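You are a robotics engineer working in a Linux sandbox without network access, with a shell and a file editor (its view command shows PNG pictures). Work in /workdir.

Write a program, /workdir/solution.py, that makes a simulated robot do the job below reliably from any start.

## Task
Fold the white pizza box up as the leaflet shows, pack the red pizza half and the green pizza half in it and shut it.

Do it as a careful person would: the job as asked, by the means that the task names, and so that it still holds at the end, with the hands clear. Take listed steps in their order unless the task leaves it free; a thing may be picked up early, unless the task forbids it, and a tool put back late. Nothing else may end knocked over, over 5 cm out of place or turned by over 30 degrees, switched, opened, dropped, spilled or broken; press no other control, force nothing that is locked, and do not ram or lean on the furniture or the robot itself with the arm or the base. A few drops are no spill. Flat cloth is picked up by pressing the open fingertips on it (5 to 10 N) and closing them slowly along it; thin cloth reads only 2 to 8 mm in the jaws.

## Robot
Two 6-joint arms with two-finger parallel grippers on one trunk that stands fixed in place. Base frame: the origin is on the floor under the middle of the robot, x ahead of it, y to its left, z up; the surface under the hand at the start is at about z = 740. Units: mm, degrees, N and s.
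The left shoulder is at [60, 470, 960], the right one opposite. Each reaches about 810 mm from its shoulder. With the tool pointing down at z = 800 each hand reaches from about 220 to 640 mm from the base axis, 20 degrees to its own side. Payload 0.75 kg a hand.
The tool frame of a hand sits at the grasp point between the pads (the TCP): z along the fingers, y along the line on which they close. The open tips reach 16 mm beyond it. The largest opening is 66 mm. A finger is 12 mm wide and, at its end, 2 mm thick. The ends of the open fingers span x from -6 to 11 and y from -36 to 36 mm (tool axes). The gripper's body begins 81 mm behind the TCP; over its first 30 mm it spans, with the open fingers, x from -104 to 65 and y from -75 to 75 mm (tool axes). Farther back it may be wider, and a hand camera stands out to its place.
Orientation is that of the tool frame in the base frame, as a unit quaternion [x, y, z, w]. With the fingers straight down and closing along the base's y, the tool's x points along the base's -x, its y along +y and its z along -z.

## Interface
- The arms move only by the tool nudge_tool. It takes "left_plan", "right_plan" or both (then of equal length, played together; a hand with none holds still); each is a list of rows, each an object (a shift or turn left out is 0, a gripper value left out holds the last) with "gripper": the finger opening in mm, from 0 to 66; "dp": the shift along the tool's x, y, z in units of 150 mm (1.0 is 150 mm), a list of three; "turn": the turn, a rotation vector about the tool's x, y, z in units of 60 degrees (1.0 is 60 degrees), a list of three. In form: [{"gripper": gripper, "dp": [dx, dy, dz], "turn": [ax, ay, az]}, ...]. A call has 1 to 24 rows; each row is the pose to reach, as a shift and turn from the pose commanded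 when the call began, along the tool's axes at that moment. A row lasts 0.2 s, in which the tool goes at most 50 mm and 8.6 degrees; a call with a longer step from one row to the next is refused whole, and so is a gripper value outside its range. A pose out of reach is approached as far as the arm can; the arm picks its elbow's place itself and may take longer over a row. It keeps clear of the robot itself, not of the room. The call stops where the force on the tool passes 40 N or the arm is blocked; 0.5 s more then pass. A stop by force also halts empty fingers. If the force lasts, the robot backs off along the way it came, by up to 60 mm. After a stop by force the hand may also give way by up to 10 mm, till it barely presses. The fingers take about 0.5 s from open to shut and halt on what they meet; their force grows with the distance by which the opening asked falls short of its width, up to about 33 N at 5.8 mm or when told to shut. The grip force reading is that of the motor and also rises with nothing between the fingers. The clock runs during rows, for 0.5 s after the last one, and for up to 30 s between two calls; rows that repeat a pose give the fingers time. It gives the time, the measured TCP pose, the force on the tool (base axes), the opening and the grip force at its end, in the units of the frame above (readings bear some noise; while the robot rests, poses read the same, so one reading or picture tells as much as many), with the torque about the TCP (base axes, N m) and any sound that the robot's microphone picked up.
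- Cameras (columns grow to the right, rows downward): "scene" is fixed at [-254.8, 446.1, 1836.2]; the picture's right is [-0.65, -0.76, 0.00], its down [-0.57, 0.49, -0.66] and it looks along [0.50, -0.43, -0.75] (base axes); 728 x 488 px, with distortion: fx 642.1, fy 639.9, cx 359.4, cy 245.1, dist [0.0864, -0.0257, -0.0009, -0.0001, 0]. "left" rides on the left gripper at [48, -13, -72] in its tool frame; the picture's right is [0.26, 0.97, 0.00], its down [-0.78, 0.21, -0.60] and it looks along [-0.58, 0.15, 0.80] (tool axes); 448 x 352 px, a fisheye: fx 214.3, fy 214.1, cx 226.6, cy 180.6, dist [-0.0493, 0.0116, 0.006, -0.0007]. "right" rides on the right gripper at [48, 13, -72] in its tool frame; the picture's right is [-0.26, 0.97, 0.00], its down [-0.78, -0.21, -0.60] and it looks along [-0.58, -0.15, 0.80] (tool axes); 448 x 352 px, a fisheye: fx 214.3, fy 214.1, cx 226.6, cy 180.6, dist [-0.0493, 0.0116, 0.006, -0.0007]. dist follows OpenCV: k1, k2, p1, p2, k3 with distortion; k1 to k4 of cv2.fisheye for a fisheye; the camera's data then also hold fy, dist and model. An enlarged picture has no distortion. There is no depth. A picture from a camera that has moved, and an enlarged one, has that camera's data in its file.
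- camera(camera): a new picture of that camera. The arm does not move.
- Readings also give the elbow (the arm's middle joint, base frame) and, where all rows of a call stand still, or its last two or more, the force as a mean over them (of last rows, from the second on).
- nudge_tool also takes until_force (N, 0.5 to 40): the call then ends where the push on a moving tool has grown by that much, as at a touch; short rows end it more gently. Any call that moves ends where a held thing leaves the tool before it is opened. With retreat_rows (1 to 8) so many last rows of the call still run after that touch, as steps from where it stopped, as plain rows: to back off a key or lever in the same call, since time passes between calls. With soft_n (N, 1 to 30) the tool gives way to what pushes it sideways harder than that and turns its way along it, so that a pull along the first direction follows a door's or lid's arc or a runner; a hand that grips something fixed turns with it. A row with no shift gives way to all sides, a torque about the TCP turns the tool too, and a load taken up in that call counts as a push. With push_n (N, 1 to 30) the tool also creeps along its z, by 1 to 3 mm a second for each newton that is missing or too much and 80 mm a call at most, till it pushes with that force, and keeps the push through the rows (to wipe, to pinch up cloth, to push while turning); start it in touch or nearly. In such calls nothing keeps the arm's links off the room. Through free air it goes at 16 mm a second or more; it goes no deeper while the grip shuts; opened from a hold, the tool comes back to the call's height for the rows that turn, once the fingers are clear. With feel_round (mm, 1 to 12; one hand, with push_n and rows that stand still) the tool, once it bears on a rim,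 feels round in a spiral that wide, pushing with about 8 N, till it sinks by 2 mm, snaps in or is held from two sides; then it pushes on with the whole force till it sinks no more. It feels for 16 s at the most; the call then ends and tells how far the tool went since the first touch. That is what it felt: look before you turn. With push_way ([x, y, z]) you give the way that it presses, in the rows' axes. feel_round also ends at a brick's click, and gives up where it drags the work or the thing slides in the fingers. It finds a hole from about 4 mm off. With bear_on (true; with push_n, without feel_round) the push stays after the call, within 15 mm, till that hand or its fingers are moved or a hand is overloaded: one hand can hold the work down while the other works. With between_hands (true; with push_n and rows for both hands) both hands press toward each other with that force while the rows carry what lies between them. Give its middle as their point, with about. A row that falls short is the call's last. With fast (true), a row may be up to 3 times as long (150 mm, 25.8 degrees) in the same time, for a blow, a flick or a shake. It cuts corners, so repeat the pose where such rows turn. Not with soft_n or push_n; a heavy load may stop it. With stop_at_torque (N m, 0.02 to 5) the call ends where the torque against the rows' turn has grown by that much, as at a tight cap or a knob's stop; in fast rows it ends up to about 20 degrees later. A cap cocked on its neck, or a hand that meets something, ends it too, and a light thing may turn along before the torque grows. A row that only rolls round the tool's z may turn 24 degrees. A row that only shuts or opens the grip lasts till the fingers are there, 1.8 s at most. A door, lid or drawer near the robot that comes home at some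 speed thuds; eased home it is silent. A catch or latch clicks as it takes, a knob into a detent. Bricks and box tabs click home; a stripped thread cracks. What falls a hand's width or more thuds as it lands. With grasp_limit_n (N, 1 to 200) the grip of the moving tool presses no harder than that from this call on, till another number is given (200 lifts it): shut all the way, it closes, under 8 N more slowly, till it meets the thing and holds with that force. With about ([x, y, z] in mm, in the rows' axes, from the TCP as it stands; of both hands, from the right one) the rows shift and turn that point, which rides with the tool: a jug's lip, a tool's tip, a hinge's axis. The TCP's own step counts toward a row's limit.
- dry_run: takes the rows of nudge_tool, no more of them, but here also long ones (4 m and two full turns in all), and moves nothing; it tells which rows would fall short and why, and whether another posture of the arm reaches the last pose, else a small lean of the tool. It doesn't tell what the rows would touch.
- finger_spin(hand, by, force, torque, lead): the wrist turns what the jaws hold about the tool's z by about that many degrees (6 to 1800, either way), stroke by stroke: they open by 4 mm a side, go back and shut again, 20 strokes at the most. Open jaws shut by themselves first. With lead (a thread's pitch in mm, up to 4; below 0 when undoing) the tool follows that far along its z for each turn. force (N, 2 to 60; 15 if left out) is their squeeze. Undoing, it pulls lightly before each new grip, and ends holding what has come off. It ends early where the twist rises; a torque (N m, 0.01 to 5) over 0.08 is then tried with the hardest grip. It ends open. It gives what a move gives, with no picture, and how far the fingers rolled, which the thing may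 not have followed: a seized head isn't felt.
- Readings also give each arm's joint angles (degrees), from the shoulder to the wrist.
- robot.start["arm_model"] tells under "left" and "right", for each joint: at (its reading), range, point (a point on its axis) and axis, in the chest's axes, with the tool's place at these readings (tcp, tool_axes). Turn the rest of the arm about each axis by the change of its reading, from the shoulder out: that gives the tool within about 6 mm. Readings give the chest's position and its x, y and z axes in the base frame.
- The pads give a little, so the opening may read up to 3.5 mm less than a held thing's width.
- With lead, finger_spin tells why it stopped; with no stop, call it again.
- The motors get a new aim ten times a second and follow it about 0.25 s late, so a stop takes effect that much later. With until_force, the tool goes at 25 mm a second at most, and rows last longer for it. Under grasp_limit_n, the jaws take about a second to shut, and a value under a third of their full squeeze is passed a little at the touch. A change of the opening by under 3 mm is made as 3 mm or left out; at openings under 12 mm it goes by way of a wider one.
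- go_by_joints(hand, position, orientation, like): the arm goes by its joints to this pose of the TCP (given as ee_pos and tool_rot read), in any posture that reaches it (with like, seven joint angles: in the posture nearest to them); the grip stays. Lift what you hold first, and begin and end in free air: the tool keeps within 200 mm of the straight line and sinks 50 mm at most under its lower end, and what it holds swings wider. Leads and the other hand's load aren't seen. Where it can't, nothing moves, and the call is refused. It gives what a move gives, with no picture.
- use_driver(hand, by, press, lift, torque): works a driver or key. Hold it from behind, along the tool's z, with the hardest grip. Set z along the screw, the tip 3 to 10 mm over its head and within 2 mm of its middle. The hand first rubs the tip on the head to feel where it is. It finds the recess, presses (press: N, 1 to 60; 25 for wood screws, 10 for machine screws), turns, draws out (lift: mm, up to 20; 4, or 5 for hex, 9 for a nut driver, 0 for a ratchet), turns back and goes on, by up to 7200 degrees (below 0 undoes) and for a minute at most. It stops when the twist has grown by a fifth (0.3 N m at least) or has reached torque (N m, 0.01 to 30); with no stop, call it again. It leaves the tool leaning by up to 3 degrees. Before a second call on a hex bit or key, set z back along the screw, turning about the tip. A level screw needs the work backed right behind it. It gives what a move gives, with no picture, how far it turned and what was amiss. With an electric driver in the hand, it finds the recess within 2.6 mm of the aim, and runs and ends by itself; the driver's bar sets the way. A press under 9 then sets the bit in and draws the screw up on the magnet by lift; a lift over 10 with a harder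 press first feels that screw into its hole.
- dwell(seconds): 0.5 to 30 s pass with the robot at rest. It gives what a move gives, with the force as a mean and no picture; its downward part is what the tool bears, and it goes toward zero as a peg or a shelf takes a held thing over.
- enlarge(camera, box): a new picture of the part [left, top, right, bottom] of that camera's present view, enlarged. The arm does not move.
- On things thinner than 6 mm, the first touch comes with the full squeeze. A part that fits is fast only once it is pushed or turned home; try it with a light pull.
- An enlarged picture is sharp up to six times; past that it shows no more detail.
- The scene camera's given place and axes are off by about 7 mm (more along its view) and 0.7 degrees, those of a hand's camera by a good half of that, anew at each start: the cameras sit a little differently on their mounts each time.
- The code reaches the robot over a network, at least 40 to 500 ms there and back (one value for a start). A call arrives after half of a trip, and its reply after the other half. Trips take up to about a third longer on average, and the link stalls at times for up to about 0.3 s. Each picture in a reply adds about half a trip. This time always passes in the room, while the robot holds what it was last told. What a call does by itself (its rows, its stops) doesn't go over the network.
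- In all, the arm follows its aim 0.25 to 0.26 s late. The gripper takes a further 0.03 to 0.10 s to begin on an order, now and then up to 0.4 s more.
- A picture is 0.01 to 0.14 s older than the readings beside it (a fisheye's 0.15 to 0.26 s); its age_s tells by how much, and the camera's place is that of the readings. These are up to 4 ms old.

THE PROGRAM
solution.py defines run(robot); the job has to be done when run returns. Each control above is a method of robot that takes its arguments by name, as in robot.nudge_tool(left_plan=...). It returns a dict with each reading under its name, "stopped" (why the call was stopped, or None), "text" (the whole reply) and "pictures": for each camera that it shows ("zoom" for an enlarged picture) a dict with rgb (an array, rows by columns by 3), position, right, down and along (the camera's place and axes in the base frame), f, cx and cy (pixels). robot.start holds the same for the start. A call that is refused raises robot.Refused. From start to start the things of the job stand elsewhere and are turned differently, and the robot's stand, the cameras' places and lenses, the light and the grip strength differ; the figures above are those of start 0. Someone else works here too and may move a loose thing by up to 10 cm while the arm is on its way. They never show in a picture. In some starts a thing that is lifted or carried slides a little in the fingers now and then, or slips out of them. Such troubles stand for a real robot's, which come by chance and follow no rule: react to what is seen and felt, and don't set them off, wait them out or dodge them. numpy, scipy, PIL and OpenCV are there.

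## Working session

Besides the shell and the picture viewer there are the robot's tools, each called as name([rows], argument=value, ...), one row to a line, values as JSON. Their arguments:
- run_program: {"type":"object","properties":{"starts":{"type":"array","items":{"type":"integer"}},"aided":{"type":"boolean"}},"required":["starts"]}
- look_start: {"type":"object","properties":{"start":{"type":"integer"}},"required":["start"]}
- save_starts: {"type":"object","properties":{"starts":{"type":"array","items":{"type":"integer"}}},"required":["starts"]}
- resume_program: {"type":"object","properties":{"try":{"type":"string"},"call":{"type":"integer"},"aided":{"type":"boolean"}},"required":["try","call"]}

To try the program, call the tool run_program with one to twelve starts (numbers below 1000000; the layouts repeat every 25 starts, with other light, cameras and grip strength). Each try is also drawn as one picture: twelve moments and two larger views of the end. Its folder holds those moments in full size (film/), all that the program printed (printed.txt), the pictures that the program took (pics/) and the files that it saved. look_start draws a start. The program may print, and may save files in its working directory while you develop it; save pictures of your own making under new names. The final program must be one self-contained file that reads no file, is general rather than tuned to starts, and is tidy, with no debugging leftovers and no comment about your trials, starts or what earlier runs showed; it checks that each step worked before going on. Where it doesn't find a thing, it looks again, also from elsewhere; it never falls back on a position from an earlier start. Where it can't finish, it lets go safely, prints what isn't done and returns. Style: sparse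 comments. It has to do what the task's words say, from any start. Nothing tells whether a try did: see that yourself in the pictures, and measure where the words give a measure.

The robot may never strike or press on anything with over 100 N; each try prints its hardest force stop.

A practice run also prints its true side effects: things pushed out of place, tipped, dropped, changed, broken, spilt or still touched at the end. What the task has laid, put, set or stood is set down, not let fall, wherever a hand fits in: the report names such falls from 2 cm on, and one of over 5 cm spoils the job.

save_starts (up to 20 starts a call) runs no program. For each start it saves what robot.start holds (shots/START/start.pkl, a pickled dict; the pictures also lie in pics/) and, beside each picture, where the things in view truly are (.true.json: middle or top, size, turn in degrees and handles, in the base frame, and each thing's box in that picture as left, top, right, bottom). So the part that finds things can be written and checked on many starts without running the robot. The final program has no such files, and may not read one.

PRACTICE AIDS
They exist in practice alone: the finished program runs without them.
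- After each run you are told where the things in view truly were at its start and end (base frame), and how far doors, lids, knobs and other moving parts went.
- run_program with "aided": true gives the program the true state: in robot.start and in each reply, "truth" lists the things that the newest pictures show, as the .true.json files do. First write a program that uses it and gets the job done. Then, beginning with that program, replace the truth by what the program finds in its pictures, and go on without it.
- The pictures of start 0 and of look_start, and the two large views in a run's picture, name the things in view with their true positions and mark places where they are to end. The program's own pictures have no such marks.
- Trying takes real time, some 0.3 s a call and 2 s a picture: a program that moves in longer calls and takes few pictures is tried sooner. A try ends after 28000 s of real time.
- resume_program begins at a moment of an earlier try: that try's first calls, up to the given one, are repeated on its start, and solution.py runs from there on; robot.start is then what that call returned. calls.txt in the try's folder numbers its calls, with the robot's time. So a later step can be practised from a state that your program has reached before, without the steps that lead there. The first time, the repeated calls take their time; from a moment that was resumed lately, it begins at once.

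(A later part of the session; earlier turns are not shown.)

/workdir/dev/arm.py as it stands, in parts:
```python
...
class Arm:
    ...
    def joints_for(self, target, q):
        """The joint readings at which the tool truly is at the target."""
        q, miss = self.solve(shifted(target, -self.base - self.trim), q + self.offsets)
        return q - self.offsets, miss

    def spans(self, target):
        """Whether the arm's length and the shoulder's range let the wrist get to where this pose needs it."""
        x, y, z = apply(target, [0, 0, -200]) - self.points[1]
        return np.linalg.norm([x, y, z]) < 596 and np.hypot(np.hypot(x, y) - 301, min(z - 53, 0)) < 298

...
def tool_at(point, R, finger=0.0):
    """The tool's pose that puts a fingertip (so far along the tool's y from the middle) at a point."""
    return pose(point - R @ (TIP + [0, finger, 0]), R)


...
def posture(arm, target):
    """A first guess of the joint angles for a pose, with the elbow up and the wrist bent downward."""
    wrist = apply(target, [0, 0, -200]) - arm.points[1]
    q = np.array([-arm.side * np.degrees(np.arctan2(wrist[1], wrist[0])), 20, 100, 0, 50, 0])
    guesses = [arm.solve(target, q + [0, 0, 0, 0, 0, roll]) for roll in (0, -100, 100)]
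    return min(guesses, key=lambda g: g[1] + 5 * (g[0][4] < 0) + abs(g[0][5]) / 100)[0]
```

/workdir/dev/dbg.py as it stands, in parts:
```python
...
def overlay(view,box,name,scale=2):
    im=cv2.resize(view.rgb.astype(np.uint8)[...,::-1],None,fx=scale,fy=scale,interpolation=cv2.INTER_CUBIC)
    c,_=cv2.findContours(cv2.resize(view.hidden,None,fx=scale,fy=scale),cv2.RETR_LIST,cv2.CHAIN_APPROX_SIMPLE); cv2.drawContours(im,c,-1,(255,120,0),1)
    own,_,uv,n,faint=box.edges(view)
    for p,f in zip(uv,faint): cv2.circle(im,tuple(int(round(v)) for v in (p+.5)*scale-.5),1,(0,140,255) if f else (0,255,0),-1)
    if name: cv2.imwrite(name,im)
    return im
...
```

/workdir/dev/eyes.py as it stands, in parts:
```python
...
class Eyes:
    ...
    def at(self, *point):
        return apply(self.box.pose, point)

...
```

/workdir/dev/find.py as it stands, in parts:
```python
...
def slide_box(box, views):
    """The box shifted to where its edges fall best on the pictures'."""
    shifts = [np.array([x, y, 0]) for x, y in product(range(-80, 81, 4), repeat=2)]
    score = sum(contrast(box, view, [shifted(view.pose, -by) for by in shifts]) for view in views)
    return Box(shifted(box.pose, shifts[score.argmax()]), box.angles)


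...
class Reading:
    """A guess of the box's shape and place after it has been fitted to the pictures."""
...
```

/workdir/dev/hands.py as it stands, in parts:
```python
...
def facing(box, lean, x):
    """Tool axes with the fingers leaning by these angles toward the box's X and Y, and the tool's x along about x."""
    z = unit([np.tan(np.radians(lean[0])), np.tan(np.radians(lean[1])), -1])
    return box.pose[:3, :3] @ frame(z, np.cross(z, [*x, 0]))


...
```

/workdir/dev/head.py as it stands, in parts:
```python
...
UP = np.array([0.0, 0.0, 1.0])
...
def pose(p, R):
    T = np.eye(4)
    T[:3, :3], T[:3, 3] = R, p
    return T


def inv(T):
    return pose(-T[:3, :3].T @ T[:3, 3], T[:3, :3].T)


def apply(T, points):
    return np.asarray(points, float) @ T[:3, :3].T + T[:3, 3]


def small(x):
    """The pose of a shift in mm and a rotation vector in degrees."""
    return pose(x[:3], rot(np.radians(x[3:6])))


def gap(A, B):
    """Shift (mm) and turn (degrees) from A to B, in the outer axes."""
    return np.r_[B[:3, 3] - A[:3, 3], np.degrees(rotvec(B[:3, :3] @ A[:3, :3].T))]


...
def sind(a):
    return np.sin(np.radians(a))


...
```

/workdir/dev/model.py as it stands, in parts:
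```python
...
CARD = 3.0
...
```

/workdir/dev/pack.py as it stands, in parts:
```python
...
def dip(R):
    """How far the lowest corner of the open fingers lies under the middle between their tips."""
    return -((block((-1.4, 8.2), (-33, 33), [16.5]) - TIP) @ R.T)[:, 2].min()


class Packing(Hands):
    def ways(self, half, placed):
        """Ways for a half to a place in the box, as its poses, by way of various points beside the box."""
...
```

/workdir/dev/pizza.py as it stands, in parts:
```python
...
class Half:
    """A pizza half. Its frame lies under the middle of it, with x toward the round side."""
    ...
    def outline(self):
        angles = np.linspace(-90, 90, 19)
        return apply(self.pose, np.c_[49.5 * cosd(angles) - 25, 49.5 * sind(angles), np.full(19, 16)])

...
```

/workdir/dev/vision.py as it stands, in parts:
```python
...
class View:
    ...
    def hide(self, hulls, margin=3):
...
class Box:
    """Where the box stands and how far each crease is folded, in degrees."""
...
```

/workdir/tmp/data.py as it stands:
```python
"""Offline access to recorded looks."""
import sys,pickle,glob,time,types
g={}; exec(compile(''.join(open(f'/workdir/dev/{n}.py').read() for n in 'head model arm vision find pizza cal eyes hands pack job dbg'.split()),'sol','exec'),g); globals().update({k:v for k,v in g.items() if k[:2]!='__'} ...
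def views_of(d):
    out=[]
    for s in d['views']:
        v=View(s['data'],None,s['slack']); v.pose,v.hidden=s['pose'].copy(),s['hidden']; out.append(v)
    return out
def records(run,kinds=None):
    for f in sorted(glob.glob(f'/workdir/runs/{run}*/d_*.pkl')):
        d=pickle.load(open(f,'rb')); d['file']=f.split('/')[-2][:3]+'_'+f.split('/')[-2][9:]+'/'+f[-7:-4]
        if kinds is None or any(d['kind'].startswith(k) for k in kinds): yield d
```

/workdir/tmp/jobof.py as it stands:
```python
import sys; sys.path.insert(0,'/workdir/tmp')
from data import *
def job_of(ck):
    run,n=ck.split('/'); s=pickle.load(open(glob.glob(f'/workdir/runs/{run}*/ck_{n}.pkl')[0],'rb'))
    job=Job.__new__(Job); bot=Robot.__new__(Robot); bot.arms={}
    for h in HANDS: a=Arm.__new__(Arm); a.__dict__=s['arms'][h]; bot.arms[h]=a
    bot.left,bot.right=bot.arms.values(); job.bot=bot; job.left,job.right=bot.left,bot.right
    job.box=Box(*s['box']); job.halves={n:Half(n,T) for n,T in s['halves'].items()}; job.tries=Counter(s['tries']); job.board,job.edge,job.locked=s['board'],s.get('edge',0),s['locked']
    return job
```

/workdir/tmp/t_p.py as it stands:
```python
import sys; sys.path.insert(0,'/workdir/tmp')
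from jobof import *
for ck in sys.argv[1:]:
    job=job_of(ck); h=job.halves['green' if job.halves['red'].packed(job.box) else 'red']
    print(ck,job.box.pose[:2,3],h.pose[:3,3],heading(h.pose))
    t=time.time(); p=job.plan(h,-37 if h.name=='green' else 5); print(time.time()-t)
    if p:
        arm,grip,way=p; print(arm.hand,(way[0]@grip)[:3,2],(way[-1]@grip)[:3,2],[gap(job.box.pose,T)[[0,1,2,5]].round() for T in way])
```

```bash
cd /workdir && cat > tmp/t_p2.py <<'E'
import sys; sys.path.insert(0,'/workdir/tmp')
from jobof import *
job=self=job_of('081_start321/59'); half=job.halves['green']; x=-37
print(job.left.points,job.left.limits)
for lean, arm, turn in product(range(0, 31, 6), (self.left,), (0, 180)):
    R = facing(self.box, (-6, -arm.side * lean), (0, arm.side))
    level = self.box.pose @ small([x, -2, CARD, 0, 0, turn])
    grip = inv(level) @ tool_at(self.at(x, -arm.side * lean / 9 - 2, CARD + dip(R)), R)
    placed = self.box.pose @ small([x, -2, CARD + 25 * sind(6), 0, 6, 0]) @ small([0, 0, 0, 0, 0, turn])
    way=job.ways(half,placed)[0]
    print(lean,turn,[int(arm.spans(T@grip)) for T in way],end=' ')
    q=posture(arm,way[0]@grip)
    for T in way[0],way[1],way[5],way[-1]:
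        q,m=arm.joints_for(T@grip,q); print(q.round(),round(m,1),end=' ')
    print()
E
OMP_NUM_THREADS=1 python3 tmp/t_p2.py
```

```text
[[  59.9  470.   912.2]
 [  59.9  470.   960.2]
 [ 141.6  399.1 1246.3]
 [ 291.1  269.4 1217.4]
 [ 365.8  204.5 1203. ]
 [ 364.1  205.9 1098.2]] [[-175.  175.]
 [-104.   70.]
 [   2.  178.]
 [-175.  175.]
 [-105.  126.]
 [-175.  175.]]
0 0 [1, 1, 1, 1, 1, 1, 1, 1, 1, 1, 1] [  45.   57.   56.   -9.   66. -176.] 18.8 [  45.   52.   54.   -8.   72. -176.] 21.7 [  53.   54.   50.   -3.   84. -107.] 0.0 [ 60.  54.  62.   9.  70. -36.] 0.0 
0 180 [1, 1, 1, 1, 1, 1, 1, 1, 1, 1, 1] [ 40.  60.  50.   4.  70. -10.] 0.0 [40. 55. 49.  4. 76. -9.] 0.0 [ 49.  49.  59.   7.  74. -23.] 0.0 [ 60.  54.  62.   9.  70. -36.] 0.0 
6 0 [1, 1, 1, 1, 1, 1, 1, 1, 1, 1, 1] [ 45.  63.  43.  -8.  78. 174.] 18.6 [ 45.  59.  41.  -8.  85. 174.] 15.8 [ 51.  56.  47.   3.  87. 174.] 307.8 [ 59.  48.  74.  12.  56. 174.] 584.9 
6 180 [1, 1, 1, 1, 1, 1, 1, 1, 1, 1, 1] [ 40.  54.  61.   6.  59. -12.] 0.0 [ 40.  49.  60.   5.  65. -11.] 0.0 [ 49.  45.  68.   9.  64. -26.] 0.0 [ 59.  50.  70.  13.  61. -40.] 0.0 
12 0 [0, 0, 0, 0, 1, 1, 1, 1, 1, 1, 1] [ 45.  70.  22.  -8.  94. 174.] 37.9 [ 45.  70.  15.  -9. 104. 174.] 22.8 [ 49.  58.  43.   8.  91. 174.] 300.7 [ 58.  45.  79.  16.  49. 174.] 571.9 
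12 180 [1, 1, 1, 1, 1, 1, 1, 1, 1, 1, 1] [ 40.  50.  70.   8.  48. -14.] 0.0 [ 40.  45.  69.   7.  54. -12.] 0.0 [ 48.  41.  76.  13.  55. -29.] 0.0 [ 57.  47.  76.  18.  54. -45.] 0.0 
18 0 [0, 0, 0, 0, 0, 1, 1, 1, 1, 1, 1] [ 45.  70.   7.  -9. 107. 174.] 59.6 [ 45.  70.   7.  -9. 112. 174.] 48.8 [ 47.  61.  39.  13.  95. 174.] 296.2 [ 57.  43.  84.  22.  43. 174.] 549.7 
18 180 [1, 1, 1, 1, 1, 1, 1, 1, 1, 1, 1] [ 39.  47.  77.  11.  38. -16.] 0.0 [ 39.  41.  77.   9.  44. -14.] 0.0 [ 47.  38.  83.  18.  46. -33.] 0.0 [ 56.  45.  82.  25.  47. -52.] 0.0 
24 0 [0, 0, 0, 0, 0, 1, 1, 1, 1, 1, 1] [ 45.  68.  22.  -9. 103. 174.] 112.6 [ 45.  66.  22.  -9. 107. 174.] 62.8 [ 45.  64.  33.  18.  99. 174.] 294.6 [ 56.  42.  89.  31.  38. 174.] 514.6 
24 180 [1, 1, 1, 1, 1, 1, 1, 1, 1, 1, 1] [ 39.  45.  84.  16.  28. -21.] 0.0 [ 39.  38.  84.  13.  35. -18.] 0.0 [ 46.  36.  89.  24.  38. -40.] 0.0 [ 55.  43.  88.  34.  40. -60.] 0.0 
30 0 [0, 0, 0, 0, 0, 0, 1, 1, 1, 1, 1] [ 45.  70.   8.  -9. 115. 173.] 114.1 [ 45.  70.   8.  -9. 119. 173.] 77.4 [ 44.  69.  26.  24. 104. 174.] 297.6 [ 54.  41.  93.  44.  34. 174.] 464.6 
30 180 [1, 1, 1, 1, 1, 1, 1, 1, 1, 1, 1] [ 39.  43.  90.  25.  19. -31.] 0.0 [ 39.  36.  90.  19.  25. -24.] 0.1 [ 46.  34.  95.  34.  31. -50.] 0.0 [ 54.  42.  93.  46.  36. -72.] 0.0 
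```

```bash
cd /workdir && cat dev/cal.py && cat > tmp/t_inhand.py <<'E'
import sys; sys.path.insert(0,'/workdir/tmp')
from data import *
ims=[]
for run in sys.argv[1:]:
  for d in records(run,['sight']):
    s=d['views'][0]; box=Box(*d['before']['box'])
    if np.linalg.norm((s['true'][:3,3]-box.pose[:3,3])[:2])>70: continue
    v=views_of(d)[0]; n=d['kind'].split()[1]
    h=Half(n,d['halves'][n]); v.hide([np.vstack([h.outline(),h.outline()-16*UP])],8)
    r=Reading(box,[v],d['before']['locked']); r2=Reading(slide_box(box,[v]),[v],d['before']['locked'])
    print(d['file'],n,s['hand'],'true',gap(box.pose,d['truth'][0])[[0,1,5]].round(1),*[f'| {gap(box.pose,x.box.pose)[[0,1,5]].round(1)} {x.share:.2f} {x.count} {x.score:.0f}' for x in (r,r2)])
    ims.append(overlay(r.views[0],r.box,None,1))
ims=ims[-12:]
while len(ims)%4: ims.append(ims[0]*0)
cv2.imwrite('/workdir/tmp/m.png',np.vstack([np.hstack(ims[i:i+4]) for i in range(0,len(ims),4)]))
E
OMP_NUM_THREADS=1 python3 tmp/t_inhand.py 075 081
```

```text
# ---------------------------------------------------------------- looking
def hand_view(bot, arm, slack=(.7, .2)):
    picture = bot.call('camera', camera=arm.hand)['pictures'][arm.hand]
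    view = View(picture, arm.error(arm.q), slack)
    view.pose = view.pose @ small(arm.mount)
    view.hide(arm.parts()[:3] + bot.other(arm).parts())
    return view


def scene_view(bot):
    view = View(bot.call('camera', camera='scene')['pictures']['scene'])
    view.hide(bot.left.parts() + bot.right.parts())
    return view


def tilted(lean, y):
    """Tool axes with the fingers leaning by these angles toward x and y, and closing along about y."""
    return frame([np.tan(np.radians(lean[0])), np.tan(np.radians(lean[1])), -1], y)


def viewpoint(arm, box, lean, roll, x, y, height):
    """A pose over the blank, made more upright where it would stretch the wrist out."""
    point = apply(box.pose, [x, arm.side * y - 50, height])
    point[0] = max(point[0], 290)
    poses = [tool_at(point, tilted(np.multiply(lean, [share, -arm.side * share]), [arm.side * sind(roll), cosd(roll), 0]))
             for share in (1, .8, .6, .4, .2)]
    return next((T for T in poses if arm.follows([T], 28)), poses[-1])


def learn_offsets(box, sights, mounts):
    """Fits both arms' offsets and the box's place to where the cameras were found; gives each sight's misfit."""
    spread = np.r_[20, 20, 3, np.tile(np.r_[1, .4, .5, 2.5, 2, 2.5, 2.5, 2.5, 2.5, MOUNT_SPREAD], 2)]
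    floor = np.diag(np.repeat([.4, .1], 3) ** 2)

    def misfits(x):
        moved = box.pose @ small([x[0], x[1], 0, 0, 0, x[2]]) @ inv(box.pose)
        out = [x / spread]
        for arm, values in zip(mounts, x[3:].reshape(2, -1)):
            arm.offsets, arm.base, arm.mount = np.split(values, [6, 9])
            for mount, information in mounts[arm]:
                out.append(np.linalg.cholesky(information / len(mounts[arm]) + 1e-3 * np.eye(6)).T @ (arm.mount - mount))
        for arm, q, view, information in sights:
            miss = gap(arm.error(q) @ view.given @ small(arm.mount), moved @ view.pose)
            out.append(np.linalg.solve(np.linalg.cholesky(np.linalg.inv(information + 1e-3 * np.eye(6)) + floor), miss))
        return np.concatenate(out)

    x = least_squares(misfits, np.zeros(len(spread)), loss='soft_l1', f_scale=2).x
    left_over = misfits(x)[-6 * len(sights):].reshape(-1, 6)
    box.pose = box.pose @ small([x[0], x[1], 0, 0, 0, x[2]])
    return np.sqrt((left_over ** 2).mean(1))


def calibrate(bot, box):
    """Learns the arms' offsets from pictures of the flat blank in several postures. Tells whether these agree."""
    shots, mounts = [], {arm: [] for arm in bot.arms.values()}
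    for place in (((5, 20), 45, -20, 130, 140), ((-15, 30), 85, 0, 120, 95), ((25, 25), 10, -30, 120, 80),
                  ((5, 28), 125, 20, 115, 85), ((0, 8), 80, -30, 125, 60)):
        bot.move({arm: viewpoint(arm, box, *place) for arm in mounts}, rest=2)
        for arm in mounts:
            view = hand_view(bot, arm, slack=(15, 4))
            shots.append((arm, arm.q, view))
            mounts[arm].append(fit_mount(view, arm))
    for span in (12, 4):
        sights = []
        for arm, q, view in shots:
            view.pose = arm.error(q) @ view.given @ small(arm.mount)
            aim_camera(box, view, span)
            fit = fit_box(box.copy(), [view], {}, (10, 8, 6, 4, 3, 2, 2))
            if fit.share()[0] > .6 and fit.share()[1] > 100:
                sights.append((arm, q, view, fit.information[-6:, -6:]))
        if len(sights) < 5:
            return False
        misfits = learn_offsets(box, sights, mounts)
    for arm in mounts:
        arm.goal = arm.true
    agreeing = Counter(sight[0] for sight, misfit in zip(sights, misfits) if misfit < 3)
    return min(agreeing[arm] for arm in mounts) >= 4
075_300/050 red right true [ 2.1 -0.8 -1.2] | [ 2.8 -0.6 -0.4] 0.72 87 298 | [ 2.8 -0.6 -0.4] 0.72 87 298
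075_300/055 green right true [ 2.1 -0.5 -1.3] | [2.8 1.4 0.9] 0.64 69 118 | [-61.4   2.3  -1.2] 0.22 95 -26
075_304/054 red left true [ 1.7 -1.2 -1. ] | [ 1.2 -0.2 -0.6] 0.90 72 420 | [ 1.2 -0.2 -0.6] 0.90 72 420
075_304/062 green right true [ 2.  -0.8 -1. ] | [-0.1 -1.1 -0.3] 1.00 50 126 | [-0.3 -1.1 -0.3] 1.00 50 126
075_310/064 red right true [ 0.3 -1.5  0.2] | [ 0.3  0.6 -0.6] 0.73 41 272 | [ 0.3  0.2 -0.6] 0.79 40 272
075_310/072 green right true [ 1.4 -1.1  0. ] | [ 0.4 -0.7 -0.4] 0.95 19 89 | [-60.1  15.6   0.1] 0.30 67 153
075_312/049 red left true [ 1.2  0.4 -1. ] | [ 0.7  0.1 -0.5] 0.89 81 430 | [ 0.7  0.1 -0.5] 0.89 81 430
075_312/057 green left true [ 1.9  0.4 -1.1] | [ 1.4  1.  -0.2] 0.74 73 211 | [ 1.1  1.  -0.2] 0.74 73 211
075_319/062 red left true [-27.6  -5.3  11. ] | [-0.7  2.3 -3.3] 0.13 94 97 | [-28.3 -23.4   7.5] 0.18 98 237
075_319/069 green right true [1.9 0.4 0. ] | [ 1.1 -0.5  0.4] 0.72 45 133 | [ 1.1 -0.5  0.4] 0.72 45 133
075_323/049 red left true [ 3.2 -0.9 -0.3] | [ 3.1 -1.3 -0.1] 0.85 58 411 | [-57.1 -38.6  -1.4] 0.16 89 71
075_323/059 green right true [ 3.1 -0.8 -0.3] | [-0.1 -0.9 -0.5] 0.80 38 74 | [-62.9  23.8  -1.2] 0.14 149 -90
081_314/057 red left true [ 0.6 -0.7 -0.6] | [ 0.9  0.2 -0.3] 0.92 95 453 | [ 0.9  0.2 -0.3] 0.92 95 453
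081_314/065 green left true [ 1.2 -0.6 -0.5] | [ 1.5  0.3 -0. ] 0.79 50 220 | [-57.6 -26.4   1.2] 0.22 120 -113
081_315/056 red left true [ 4.1 -0.9 -0.4] | [ 4.5 -1.2 -0.5] 0.90 74 254 | [ 4.6 -1.2 -0.5] 0.90 74 254
081_316/059 red left true [ 0.2 -1.6 -1.1] | [ 1.2 -0.5 -0.4] 0.92 78 381 | [ 1.2 -0.5 -0.4] 0.92 78 381
081_316/117 green right true [ 0.5 -2.1 -0.3] | [-0.4 -0.7  0.4] 0.83 25 70 | [-0.7 -0.9  0.2] 0.83 26 62
081_318/051 red left true [ 4.5 -1.2 -0.6] | [ 3.5 -0.3 -0.7] 0.91 75 348 | [ 3.7 -0.3 -0.7] 0.92 75 348
081_318/061 green left true [ 2.7  0.  -0.4] | [ 1.9  0.2 -0.5] 0.75 64 205 | [-60.7 -19.9  -1.3] 0.35 86 65
081_320/061 red left true [ 1.8 -0.  -0.5] | [-0.1  1.1 -0.6] 0.86 62 388 | [-0.1  0.9 -0.5] 0.86 62 388
081_320/066 green right true [ 2.  -0.  -0.5] | [ 1.8  0.5 -0.1] 0.89 36 93 | [1.5 0.7 0.4] 0.84 37 87
081_321/052 red left true [ 1.8 -0.8 -0.4] | [ 2.  -1.  -0.5] 0.93 71 379 | [ 2.  -1.  -0.5] 0.93 71 379
081_321/064 green left true [-8.3 -5.   5.1] | [-8.4 -5.2  6. ] 0.93 113 213 | [-9.  -5.4  5.9] 0.90 113 212
```

View /workdir/tmp/m.png

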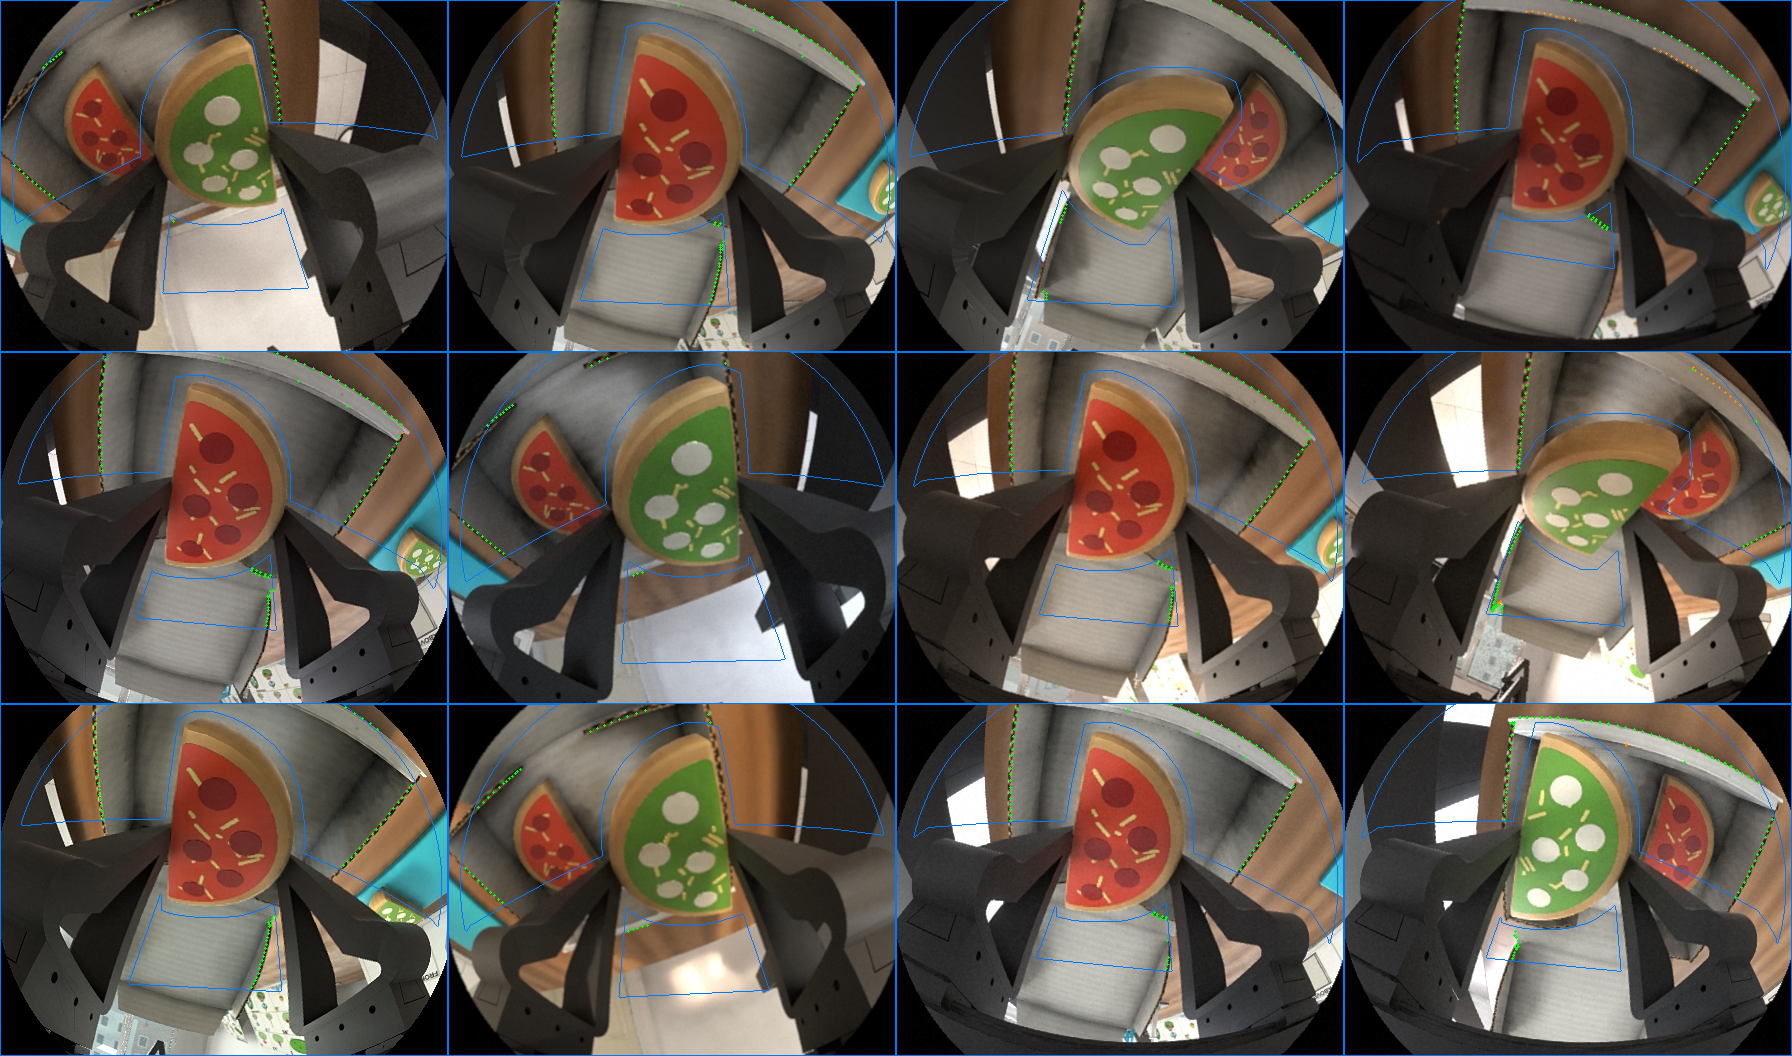

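```bash
cd /workdir && for r in 314 318; do tail -5 runs/081_start$r/printed.txt | cut -c1-900; python3 tmp/log.py 081_start$r green | grep -E "pack:(139|14)" | cut -c1-200; done; cat > tmp/t_q.py <<'E'
import sys; sys.path.insert(0,'/workdir/tmp')
from data import *
for run in sys.argv[1:]:
  for d in records(run,['sight green']):
    s=d['views'][0]; T=d['halves']['green']; 
    print(d['file'],s['hand'],'half',gap(d['before']['box'][0],T).round(),'in tool',apply(inv(s['true']),T[:3,3]+8*UP).round(),'tool y heading',np.degrees(np.arctan2(s['true'][1,1],s['true'][0,1])).round(),'z',s['true'][:3,2])
E
python3 tmp/t_q.py 081_start314 081_start318 075_start312;  OMP_NUM_THREADS=1 python3 tmp/t_p.py 081_start314/63 081_start318/59
```

```text
first [ 2. -1.  1.] gauge [ 4. -2. -1.] box 357 4 -15 near 370 edge 172 board 508 (511)
5 place  ; 8 sideL =94 fearL=-42 bearL=-42 ; 10 place  ; 13 sideR =94 fearR=-38 bearR=-39 ; 16 bearR sideR=87 =92 ; 19 fearR =93 ; 21 place  ; 24 bearL =93 ; 27 fearL =91 ; 31 front =90 top=90 inner=90 c2  !top:81>90 inner:98>90; 33 top =90 c2 ; 35 place  ; 38 wingL =88 [ 5. -2. -2.] ; 41 wingL =96 ;    stop 433 turn_up:1233<fold_panel:1242<fold_wing:1555 row 6 (right hand): the held thing left the tool; the c
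44 wingR =85 ; 47 wingR =94 ; 50 flap =56 ; 53 back =41 lid=7 ; 55 place  ; 58 red  [ 3. -3. -1.] ; 60 aside  [35. -3. -1.] ; 63 green  [35. -3. -1.] [ 203.   11. -117.] ; 66 green  [35. -3. -1.] [-35.  -2. 180.] ; 69 lid back=88 =96 flap=84 wingL=90 ; The box is folded, packed and shut.
614 pack:1391      | l tip 239 11 13 err -1 0 -0 P 0 0 0 F -11 13 4 w66 || 1 -0 
615 pack:1392      | l tip 240 11 12 err -0 -0 -1 P 0 0 -3 F -10 12 10 w66 || 1 -0 
616 pack:1394      | l tip 241 11 12 err 1 0 -2 P 0 0 -3 F 9 -12 1 w49 || 1 -0 
617 pack:1398      | l tip 207 12 23 err 0 1 -7 P 0 0 0 F 9 -10 -6 w49 || 1 -0 
619 pack:1402      | l tip 207 12 23 err 0 1 -7 P 0 0 0 F 9 -10 -4 w49 || 1 -0 
620 pack:1402      | l tip 206 12 25 err -1 1 -5 P 0 0 0 F 9 -10 -6 w49 || 1 -0 
621 pack:1402      | l tip 206 11 27 err -0 1 -4 P 0 0 0 F 8 -9 -6 w49 || 1 -0 
622 pack:1402      | l tip 207 12 28 err 1 1 -2 P 0 0 0 F 10 -10 -6 w49 || 1 -0 
623 pack:1403      | l tip 205 12 12 err -1 1 -0 P 0 0 -2 F 1 0 3 w49 || 1 -0 
624 pack:1411      | l tip 207 9 15 err 1 -2 3 P 0 0 0 F -2 3 -3 w54 || 1 -0 
625 pack:1412      | l tip 206 9 37 err -0 -1 -0 P 0 0 0 F 8 -10 -6 w54 || 1 -0 
644 pack:1391      | l tip 205 12 16 err 1 1 0 P 0 0 0 F -8 9 1 w66 || 1 -1 
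645 pack:1391      | l tip 205 12 16 err 1 1 0 P 0 0 0 F -2 3 2 w66 || 1 -1 
646 pack:1391      | l tip 205 12 16 err 1 1 0 P 0 0 0 F -2 2 1 w66 || 1 -1 
647 pack:1391      | l tip 203 10 16 err -1 -1 1 P 0 0 0 F -8 7 2 w66 || 1 -1 
648 pack:1392      | l tip 203 10 12 err -2 -1 -3 P 0 0 -3 F -12 11 7 w66 || 1 -1 
649 pack:1394      | l tip 205 12 13 err 0 1 -2 P 0 0 -3 F 1 -1 1 w50 || 1 -1 
650 pack:1398      | l tip -37 -4 59 err -1 -0 -3 P 0 0 0 F 7 -9 -4 w50 || 1 -1 
652 pack:1402      | l tip -35 -1 29 err 1 0 0 P 0 0 0 F 1 -1 2 w50 || 1 -1 
653 pack:1403      | l tip -37 -0 10 err -0 1 -0 P 0 0 -2 F 0 -1 6 w49 || 1 -1 
654 pack:1411      | l tip -36 -1 11 err 0 -1 0 P 0 0 0 F 1 -1 -4 w55 || 0 -1 sideR=89
655 pack:1412      | l tip -38 1 32 err -1 2 -3 P 0 0 0 F 2 -1 -5 w55 || 0 -1 
first [ 6. -6. -1.] gauge [-2. -2. -1.] box 385 -105 -1 near 367 edge 196 board 520 (522)
5 place  [  4. -16.   1.] ; 7 place  ; 10 sideL =94 fearL=-42 bearL=-41 ; 13 sideR =94 fearR=-38 bearR=-39 ; 15 place  ; 18 bearR =93 ; 21 fearR sideR=81 =91 ; 24 bearL sideL=85 =91 ; 27 fearL =91 ; 31 front =90 top=90 inner=90 c2  ![-3.   0.   0.4] top:81>90 inner:98>90; 33 top =90 c2  ![-3.2 -0.3  0.4]; 35 place   ![-4.1  0.3  0. ]; 38 wingL =91 [ 5. -3. -3.] ; 41 wingR =89 ; 44 flap =55 [-4.  1.  1.]  ![-4.3 -0.3  0.7]; 47 back =43 s0.56  ![-5.1 -0.7  0.9]; 49 place   ![-4.5  1.2  0.6]; 52 red  [ 2. -2. -0.]  ![-3.1  0.7  0.6]; 54 aside  [34. -2. -1.]  ![-3.1  0.3  0.5];    stop 556 pack:1398 row 7 (left hand): the held thing left the tool; the co
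green: stopped in row 7 (left hand): the held thing left the tool; the commanded pose is now the measured one
56 green  [34. -1. -0.] [ 251.  -26. -106.]  ![-3.2  0.   0.5]; 59 green  [33. -1. -0.] [ 218.  -26. -132.] ; 62 green  [35. -2. -1.] [-34.  -3. 180.] ; 65 lid back=87 =97 flap=84  !lid:93>97; The box is folded, packed and shut.
553 pack:1391      | l tip 249 4 12 err -0 0 -0 P 0 0 0 F -10 11 3 w66 || 3 -0 
554 pack:1392      | l tip 249 5 11 err -1 0 -1 P 0 0 -3 F -7 6 8 w66 || 3 -0 
555 pack:1394      | l tip 249 4 12 err 0 -0 -1 P 0 0 -3 F 3 -3 2 w49 || 3 -0 
556 pack:1398      | l tip 213 6 25 err 0 0 0 P 0 0 0 F -1 1 -0 w0 || 3 -0  stopped in row 7 (left hand): the held thing left the tool; 
557 pack:1411      | l tip 214 6 25 err 0 -0 0 P 0 0 0 F -0 1 0 w52 || 3 -0 
581 pack:1391      | l tip 253 -28 12 err 0 1 -0 P 0 0 0 F -0 2 0 w66 || 3 -0 
582 pack:1392      | l tip 253 -28 12 err 1 1 -1 P 0 0 -3 F 6 -6 6 w66 || 3 -0 
583 pack:1394      | l tip 254 -26 12 err 1 2 -1 P 0 0 -3 F -0 1 6 w49 || 3 -0 
584 pack:1398      | l tip 216 -28 22 err -2 0 -8 P 0 0 0 F 9 -11 -7 w49 || 3 -0 
586 pack:1402      | l tip 216 -29 22 err -2 0 -8 P 0 0 0 F 10 -11 -6 w49 || 3 -0 
587 pack:1402      | l tip 216 -28 23 err -2 0 -7 P 0 0 0 F 11 -11 -6 w49 || 3 -0 
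588 pack:1402      | l tip 217 -27 25 err -1 1 -6 P 0 0 0 F 10 -9 -7 w49 || 3 -0 
589 pack:1402      | l tip 217 -28 26 err -1 1 -4 P 0 0 0 F 10 -11 -6 w49 || 3 -0 
590 pack:1403      | l tip 218 -28 12 err -0 1 0 P 0 0 -2 F 1 -1 2 w49 || 3 -0 
591 pack:1411      | l tip 220 -28 15 err 2 1 3 P 0 0 0 F 0 2 -4 w54 || 3 -0 
592 pack:1412      | l tip 220 -29 37 err 2 -0 -0 P 0 0 0 F 12 -8 -6 w54 || 3 -0 
614 pack:1391      | l tip 221 -31 18 err 1 -3 3 P 0 0 0 F 4 -5 0 w66 || 3 0 
615 pack:1391      | l tip 219 -28 14 err -1 -0 -1 P 0 0 0 F 5 -6 0 w66 || 3 0 
616 pack:1392      | l tip 219 -27 13 err -1 1 -2 P 0 0 -3 F -13 11 6 w66 || 3 0 
617 pack:1394      | l tip 220 -26 13 err -0 2 -2 P 0 0 -3 F 5 -6 0 w50 || 3 0 
618 pack:1398      | l tip -36 -4 60 err 0 1 -3 P 0 0 0 F 6 -7 -4 w50 || 3 0 
620 pack:1402      | l tip -38 -0 30 err -2 1 1 P 0 0 0 F 0 -2 3 w50 || 3 0 
621 pack:1402      | l tip -38 -1 28 err -1 1 -1 P 0 0 0 F -5 6 3 w50 || 3 0 
622 pack:1402      | l tip -38 -1 29 err -1 1 -0 P 0 0 0 F -5 6 2 w50 || 3 0 
623 pack:1402      | l tip -36 -2 30 err 0 -1 0 P 0 0 0 F -3 4 2 w50 || 3 0 
624 pack:1403      | l tip -35 -2 11 err 1 -0 -0 P 0 0 -2 F 1 -1 6 w50 || 3 0 
625 pack:1411      | l tip -35 -2 11 err 1 -0 -0 P 0 0 0 F 5 -4 -4 w54 || 1 1 sideR=89
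626 pack:1412      | l tip -36 -0 34 err 0 1 -3 P 0 0 0 F 4 -4 -5 w54 || 1 1 
081_314/061 left half [237.   9.   8.  -0.   0. -90.] in tool [29. -3. 45.] tool y heading 90.0 z [ 0.6 -0.  -0.8]
081_314/062 left half [ 205.   11.   19.   -0.    0. -115.] in tool [ 2. -1. 13.] tool y heading 65.0 z [ 0.5 -0.3 -0.8]
081_314/064 left half [ 203.    9.    8.   -0.    0. -116.] in tool [17.  2. 56.] tool y heading 63.0 z [ 0.2 -0.2 -0.9]
081_314/065 left half [ -37.   -6.   54.   -0.    0. -180.] in tool [ 1. -0. 14.] tool y heading 0.0 z [-0.2 -0.3 -0.9]
081_318/055 left half [251.   4.   8.  -0.   0. -94.] in tool [28. -1. 52.] tool y heading 83.0 z [ 0.6 -0.1 -0.8]
081_318/057 left half [ 253.  -29.    8.   -0.    0. -107.] in tool [31. -1. 47.] tool y heading 70.0 z [ 0.6 -0.3 -0.7]
081_318/058 left half [ 218.  -29.   18.   -0.    0. -132.] in tool [-1. -1. 15.] tool y heading 45.0 z [ 0.5 -0.5 -0.7]
081_318/060 left half [ 219.  -28.    8.   -0.    0. -131.] in tool [27.  3. 52.] tool y heading 48.0 z [ 0.3 -0.4 -0.9]
081_318/061 left half [ -35.   -4.   54.   -0.    0. -179.] in tool [ 2.  0. 14.] tool y heading 0.0 z [-0.2 -0.5 -0.9]
075_312/053 left half [261.  22.   8.   0.   0. -86.] in tool [34.  0. 47.] tool y heading 91.0 z [ 0.7 -0.  -0.7]
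075_312/054 left half [ 225.   25.   20.    0.    0. -110.] in tool [ 0.  1. 15.] tool y heading 66.0 z [ 0.6 -0.3 -0.7]
075_312/056 left half [ 229.   24.    8.    0.    0. -109.] in tool [16.  2. 53.] tool y heading 71.0 z [ 0.3 -0.2 -0.9]
075_312/057 left half [-37.  -4.  54.  -0.  -0. 180.] in tool [ 1.  1. 14.] tool y heading 1.0 z [-0.2 -0.4 -0.9]
081_start314/63 [330.8   9.3] [534.3  20.5 748.1] -117.15425230624837
0.08610248565673828
left [ 0.2 -0.2 -0.9] [-0.2 -0.3 -0.9] [array([ 203.,   11.,    8., -117.]), array([ 203.,   11.,   57., -117.]), array([ 173.,   10.,   57., -125.]), array([ 143.,    8.,   57., -133.]), array([ 113.,    6.,   57., -141.]), array([  83.,    5.,   57., -148.]), array([  53.,    3.,   57., -156.]), array([  23.,    1.,   57., -164.]), array([  -7.,   -0.,   57., -172.]), array([ -37.,   -2.,   57., -180.]), array([-37.,  -2.,   6., 180.])]
081_start318/59 [331.8  10.6] [549.4 -15.2 747.2] -131.8826514063871
0.09061336517333984
left [ 0.3 -0.4 -0.9] [-0.2 -0.5 -0.8] [array([ 218.,  -26.,    7., -132.]), array([ 218.,  -26.,   57., -132.]), array([ 186.,  -23.,   57., -138.]), array([ 154.,  -20.,   57., -144.]), array([ 122.,  -17.,   57., -150.]), array([  90.,  -14.,   57., -156.]), array([  59.,  -11.,   57., -162.]), array([  27.,   -8.,   57., -168.]), array([  -5.,   -5.,   57., -174.]), array([-37.,  -2.,  57., 180.]), array([-37.,  -2.,   6., 180.])]
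```

```bash
cd /workdir && tail -6 runs/075_start319/printed.txt | cut -c1-700; python3 tmp/log.py 075_start319 red | grep -E "pack:" | tail -22| cut -c1-200;  OMP_NUM_THREADS=1 python3 tmp/t_p.py 075_start319/60; cat runs/077_start319/printed.txt | cut -c1-250 | tail -30
```

```text
34 front =90 top=91 inner=91 sideL=91 c0  !top:79>91 inner:100>91; 36 top =90 c2 ; 38 place  ; 41 wingL =93 [ 4. -3. -2.] ; 43 place  ; 46 wingR =89 ; 49 flap =56 ; 52 back =41 lid=6  !red[-6. -2.  4. -0. -0. -1.] green[-8.  2.  9. -0. -0. -1.]; 54 place   !red[-6. -1.  4. -0. -0. -1.] green[-6. -1.  4. -0. -0. -1.];    stop 544 pack:1379 row 7 (left hand): the held thing left the tool; the co
red: stopped in row 7 (left hand): the held thing left the tool; the commanded pose is now the measured one
56 red  [200.  23.  73.]  !red[-8. -2.  6. -7.  6. -0.] green[-5. -1.  5. -0. -0.  1.]; red: the left hand does not reach [541.  28. 777.]
58 red  [202.  24.  73.]  !red[-6. -1.  5. -0. -0. -1.];    stop 589 pack:1379 row 10 (left hand): the held thing left the tool; the c
red: stopped in row 10 (left hand): the held thing left the tool; the commanded pose is now the measured one
60 red  [144.  21.  52.]  !green[-7.  0.  6. -0. -0. -1.]; 63 red  [-13.   2.   8.] [20. -3. -9.]  !green[-7.  1.  7. -0. -0. -2.]; 65 place   !green[-7.  1.  6. -0. -0.  0.]; 67 aside  [36. -5. -0.]  !green[-6. -1.  5. -0. -0. -0.]; 70 green  [36. -5. -1.] [-37.   0.  -1.] ; 73 lid back=86 =97 flap=84 ; The box is folded, packed and shut.
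589 pack:1379      | l tip 125 12 57 err 0 0 0 P 0 0 0 F -3 4 -0 w9 || 2 -0  stopped in row 10 (left hand): the held thing left the tool;
590 pack:1392      | l tip 124 13 57 err -1 0 -0 P 0 0 0 F -5 6 -0 w53 || 2 -0 
605 pack:1368      | l tip 146 21 58 err 2 0 1 P 0 0 0 F -9 8 1 w66 || 2 0 
606 pack:1368      | l tip 147 20 59 err 2 -1 2 P 0 0 0 F 10 -10 -1 w66 || 2 0 
607 pack:1368      | l tip 145 21 54 err 1 1 -3 P 0 0 0 F 16 -13 -4 w66 || 2 0 
608 pack:1368      | l tip 144 21 54 err -0 0 -2 P 0 0 0 F 15 -14 -2 w66 || 2 0 
610 pack:1371      | l tip 146 16 36 err 0 -1 4 P 0 0 0 F -11 11 1 w66 || 2 0 
611 pack:1371      | l tip 147 16 35 err 0 -1 3 P 0 0 0 F -11 11 2 w66 || 2 0 
612 pack:1371      | l tip 147 16 33 err 0 -1 2 P 0 0 0 F 3 -0 2 w66 || 2 0 
613 pack:1371      | l tip 146 17 32 err -1 0 0 P 0 0 0 F -13 14 2 w66 || 2 0 
614 pack:1372      | l tip 148 17 14 err 1 0 2 P 0 0 0 F 0 -0 2 w66 || 2 0 
615 pack:1372      | l tip 147 17 12 err 1 -0 1 P 0 0 0 F -9 8 4 w66 || 2 0 
616 pack:1373      | l tip 147 16 12 err 1 -1 1 P 0 0 -3 F -7 7 8 w66 || 2 0 
617 pack:1375      | l tip 147 16 11 err 1 -0 -0 P 0 0 -3 F 4 -3 2 w50 || 2 0 
618 pack:1379      | l tip 6 -4 56 err 1 -1 -5 P 0 0 0 F 8 -12 -3 w50 || -28 -5 
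620 pack:1383      | l tip 6 -5 25 err 1 -2 0 P 0 0 0 F -1 -0 3 w50 || -26 -4 
621 pack:1383      | l tip 6 -5 24 err 1 -2 -1 P 0 0 0 F 4 -6 -3 w50 || -26 -3 
622 pack:1383      | l tip 6 -4 23 err 1 -2 -2 P 0 0 0 F 6 -10 -4 w50 || -25 -3 
623 pack:1383      | l tip 4 -2 23 err -1 1 -2 P 0 0 0 F 7 -9 -4 w50 || -25 -3 
624 pack:1384      | l tip 4 -4 11 err -1 -1 4 P 0 0 -2 F -4 2 6 w50 || -18 -1 
625 pack:1392      | l tip 5 -3 11 err 0 -1 4 P 0 0 0 F -4 5 1 w55 || -12 1 
626 pack:1393      | l tip 5 -3 31 err -0 -0 -1 P 0 0 0 F 1 0 -4 w55 || -12 1 
075_start319/60 [332.2   7.4] [476.   27.9 747.6] 52.0846184489614
0.05749058723449707
left [ 0.  -0.1 -1. ] [-0.1 -0.1 -1. ] [array([144.,  21.,   8.,  52.]), array([144.,  21.,  57.,  52.]), array([126.,  18.,  57.,  46.]), array([109.,  15.,  57.,  39.]), array([92., 12., 57., 33.]), array([74.,  9., 57., 26.]), array([57.,  6., 57., 20.]), array([40.,  4., 57., 13.]), array([22.,  1., 57.,  7.]), array([ 5., -2., 57., -0.]), array([ 5., -2.,  3.,  0.])]
resume 30 459.1 459.2
front: the edge did not come up
34 front =3 [ 2. -7. -1.] c0  !front:0>3;    stop 356 fold_front:1508 row 3 (left hand): the held thing left the tool; the co
38 front =90 top=90 inner=90 c2  !top:80>90 inner:99>90; 40 top =90 c2 ; 
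```

```bash
cd /workdir && grep -h -o -E "stop [0-9]+ pack:[0-9]+ row [0-9]+ \((left|right) hand\): the held[a-z ]*" runs/*/printed.txt -H | sed 's/printed.txt//' ; grep -c -E "slipped out|did not close" runs/*/printed.txt | grep -v ":0"
```

```text
runs/061_start110/:stop 503 pack:1078 row 3 (right hand): the held thing left the tool
runs/067_start203/:stop 595 pack:1354 row 11 (left hand): the held thing left the tool
runs/074_start208/:stop 597 pack:1372 row 7 (right hand): the held thing left the tool
runs/075_start310/:stop 616 pack:1379 row 6 (right hand): the held thing left the tool
runs/075_start319/:stop 544 pack:1379 row 7 (left hand): the held thing left the tool
runs/075_start319/:stop 589 pack:1379 row 10 (left hand): the held thing left the tool
runs/081_start318/:stop 556 pack:1398 row 7 (left hand): the held thing left the tool
runs/081_start321/:stop 587 pack:1398 row 12 (left hand): the held thing left the tool
runs/068_start208/printed.txt:1
```

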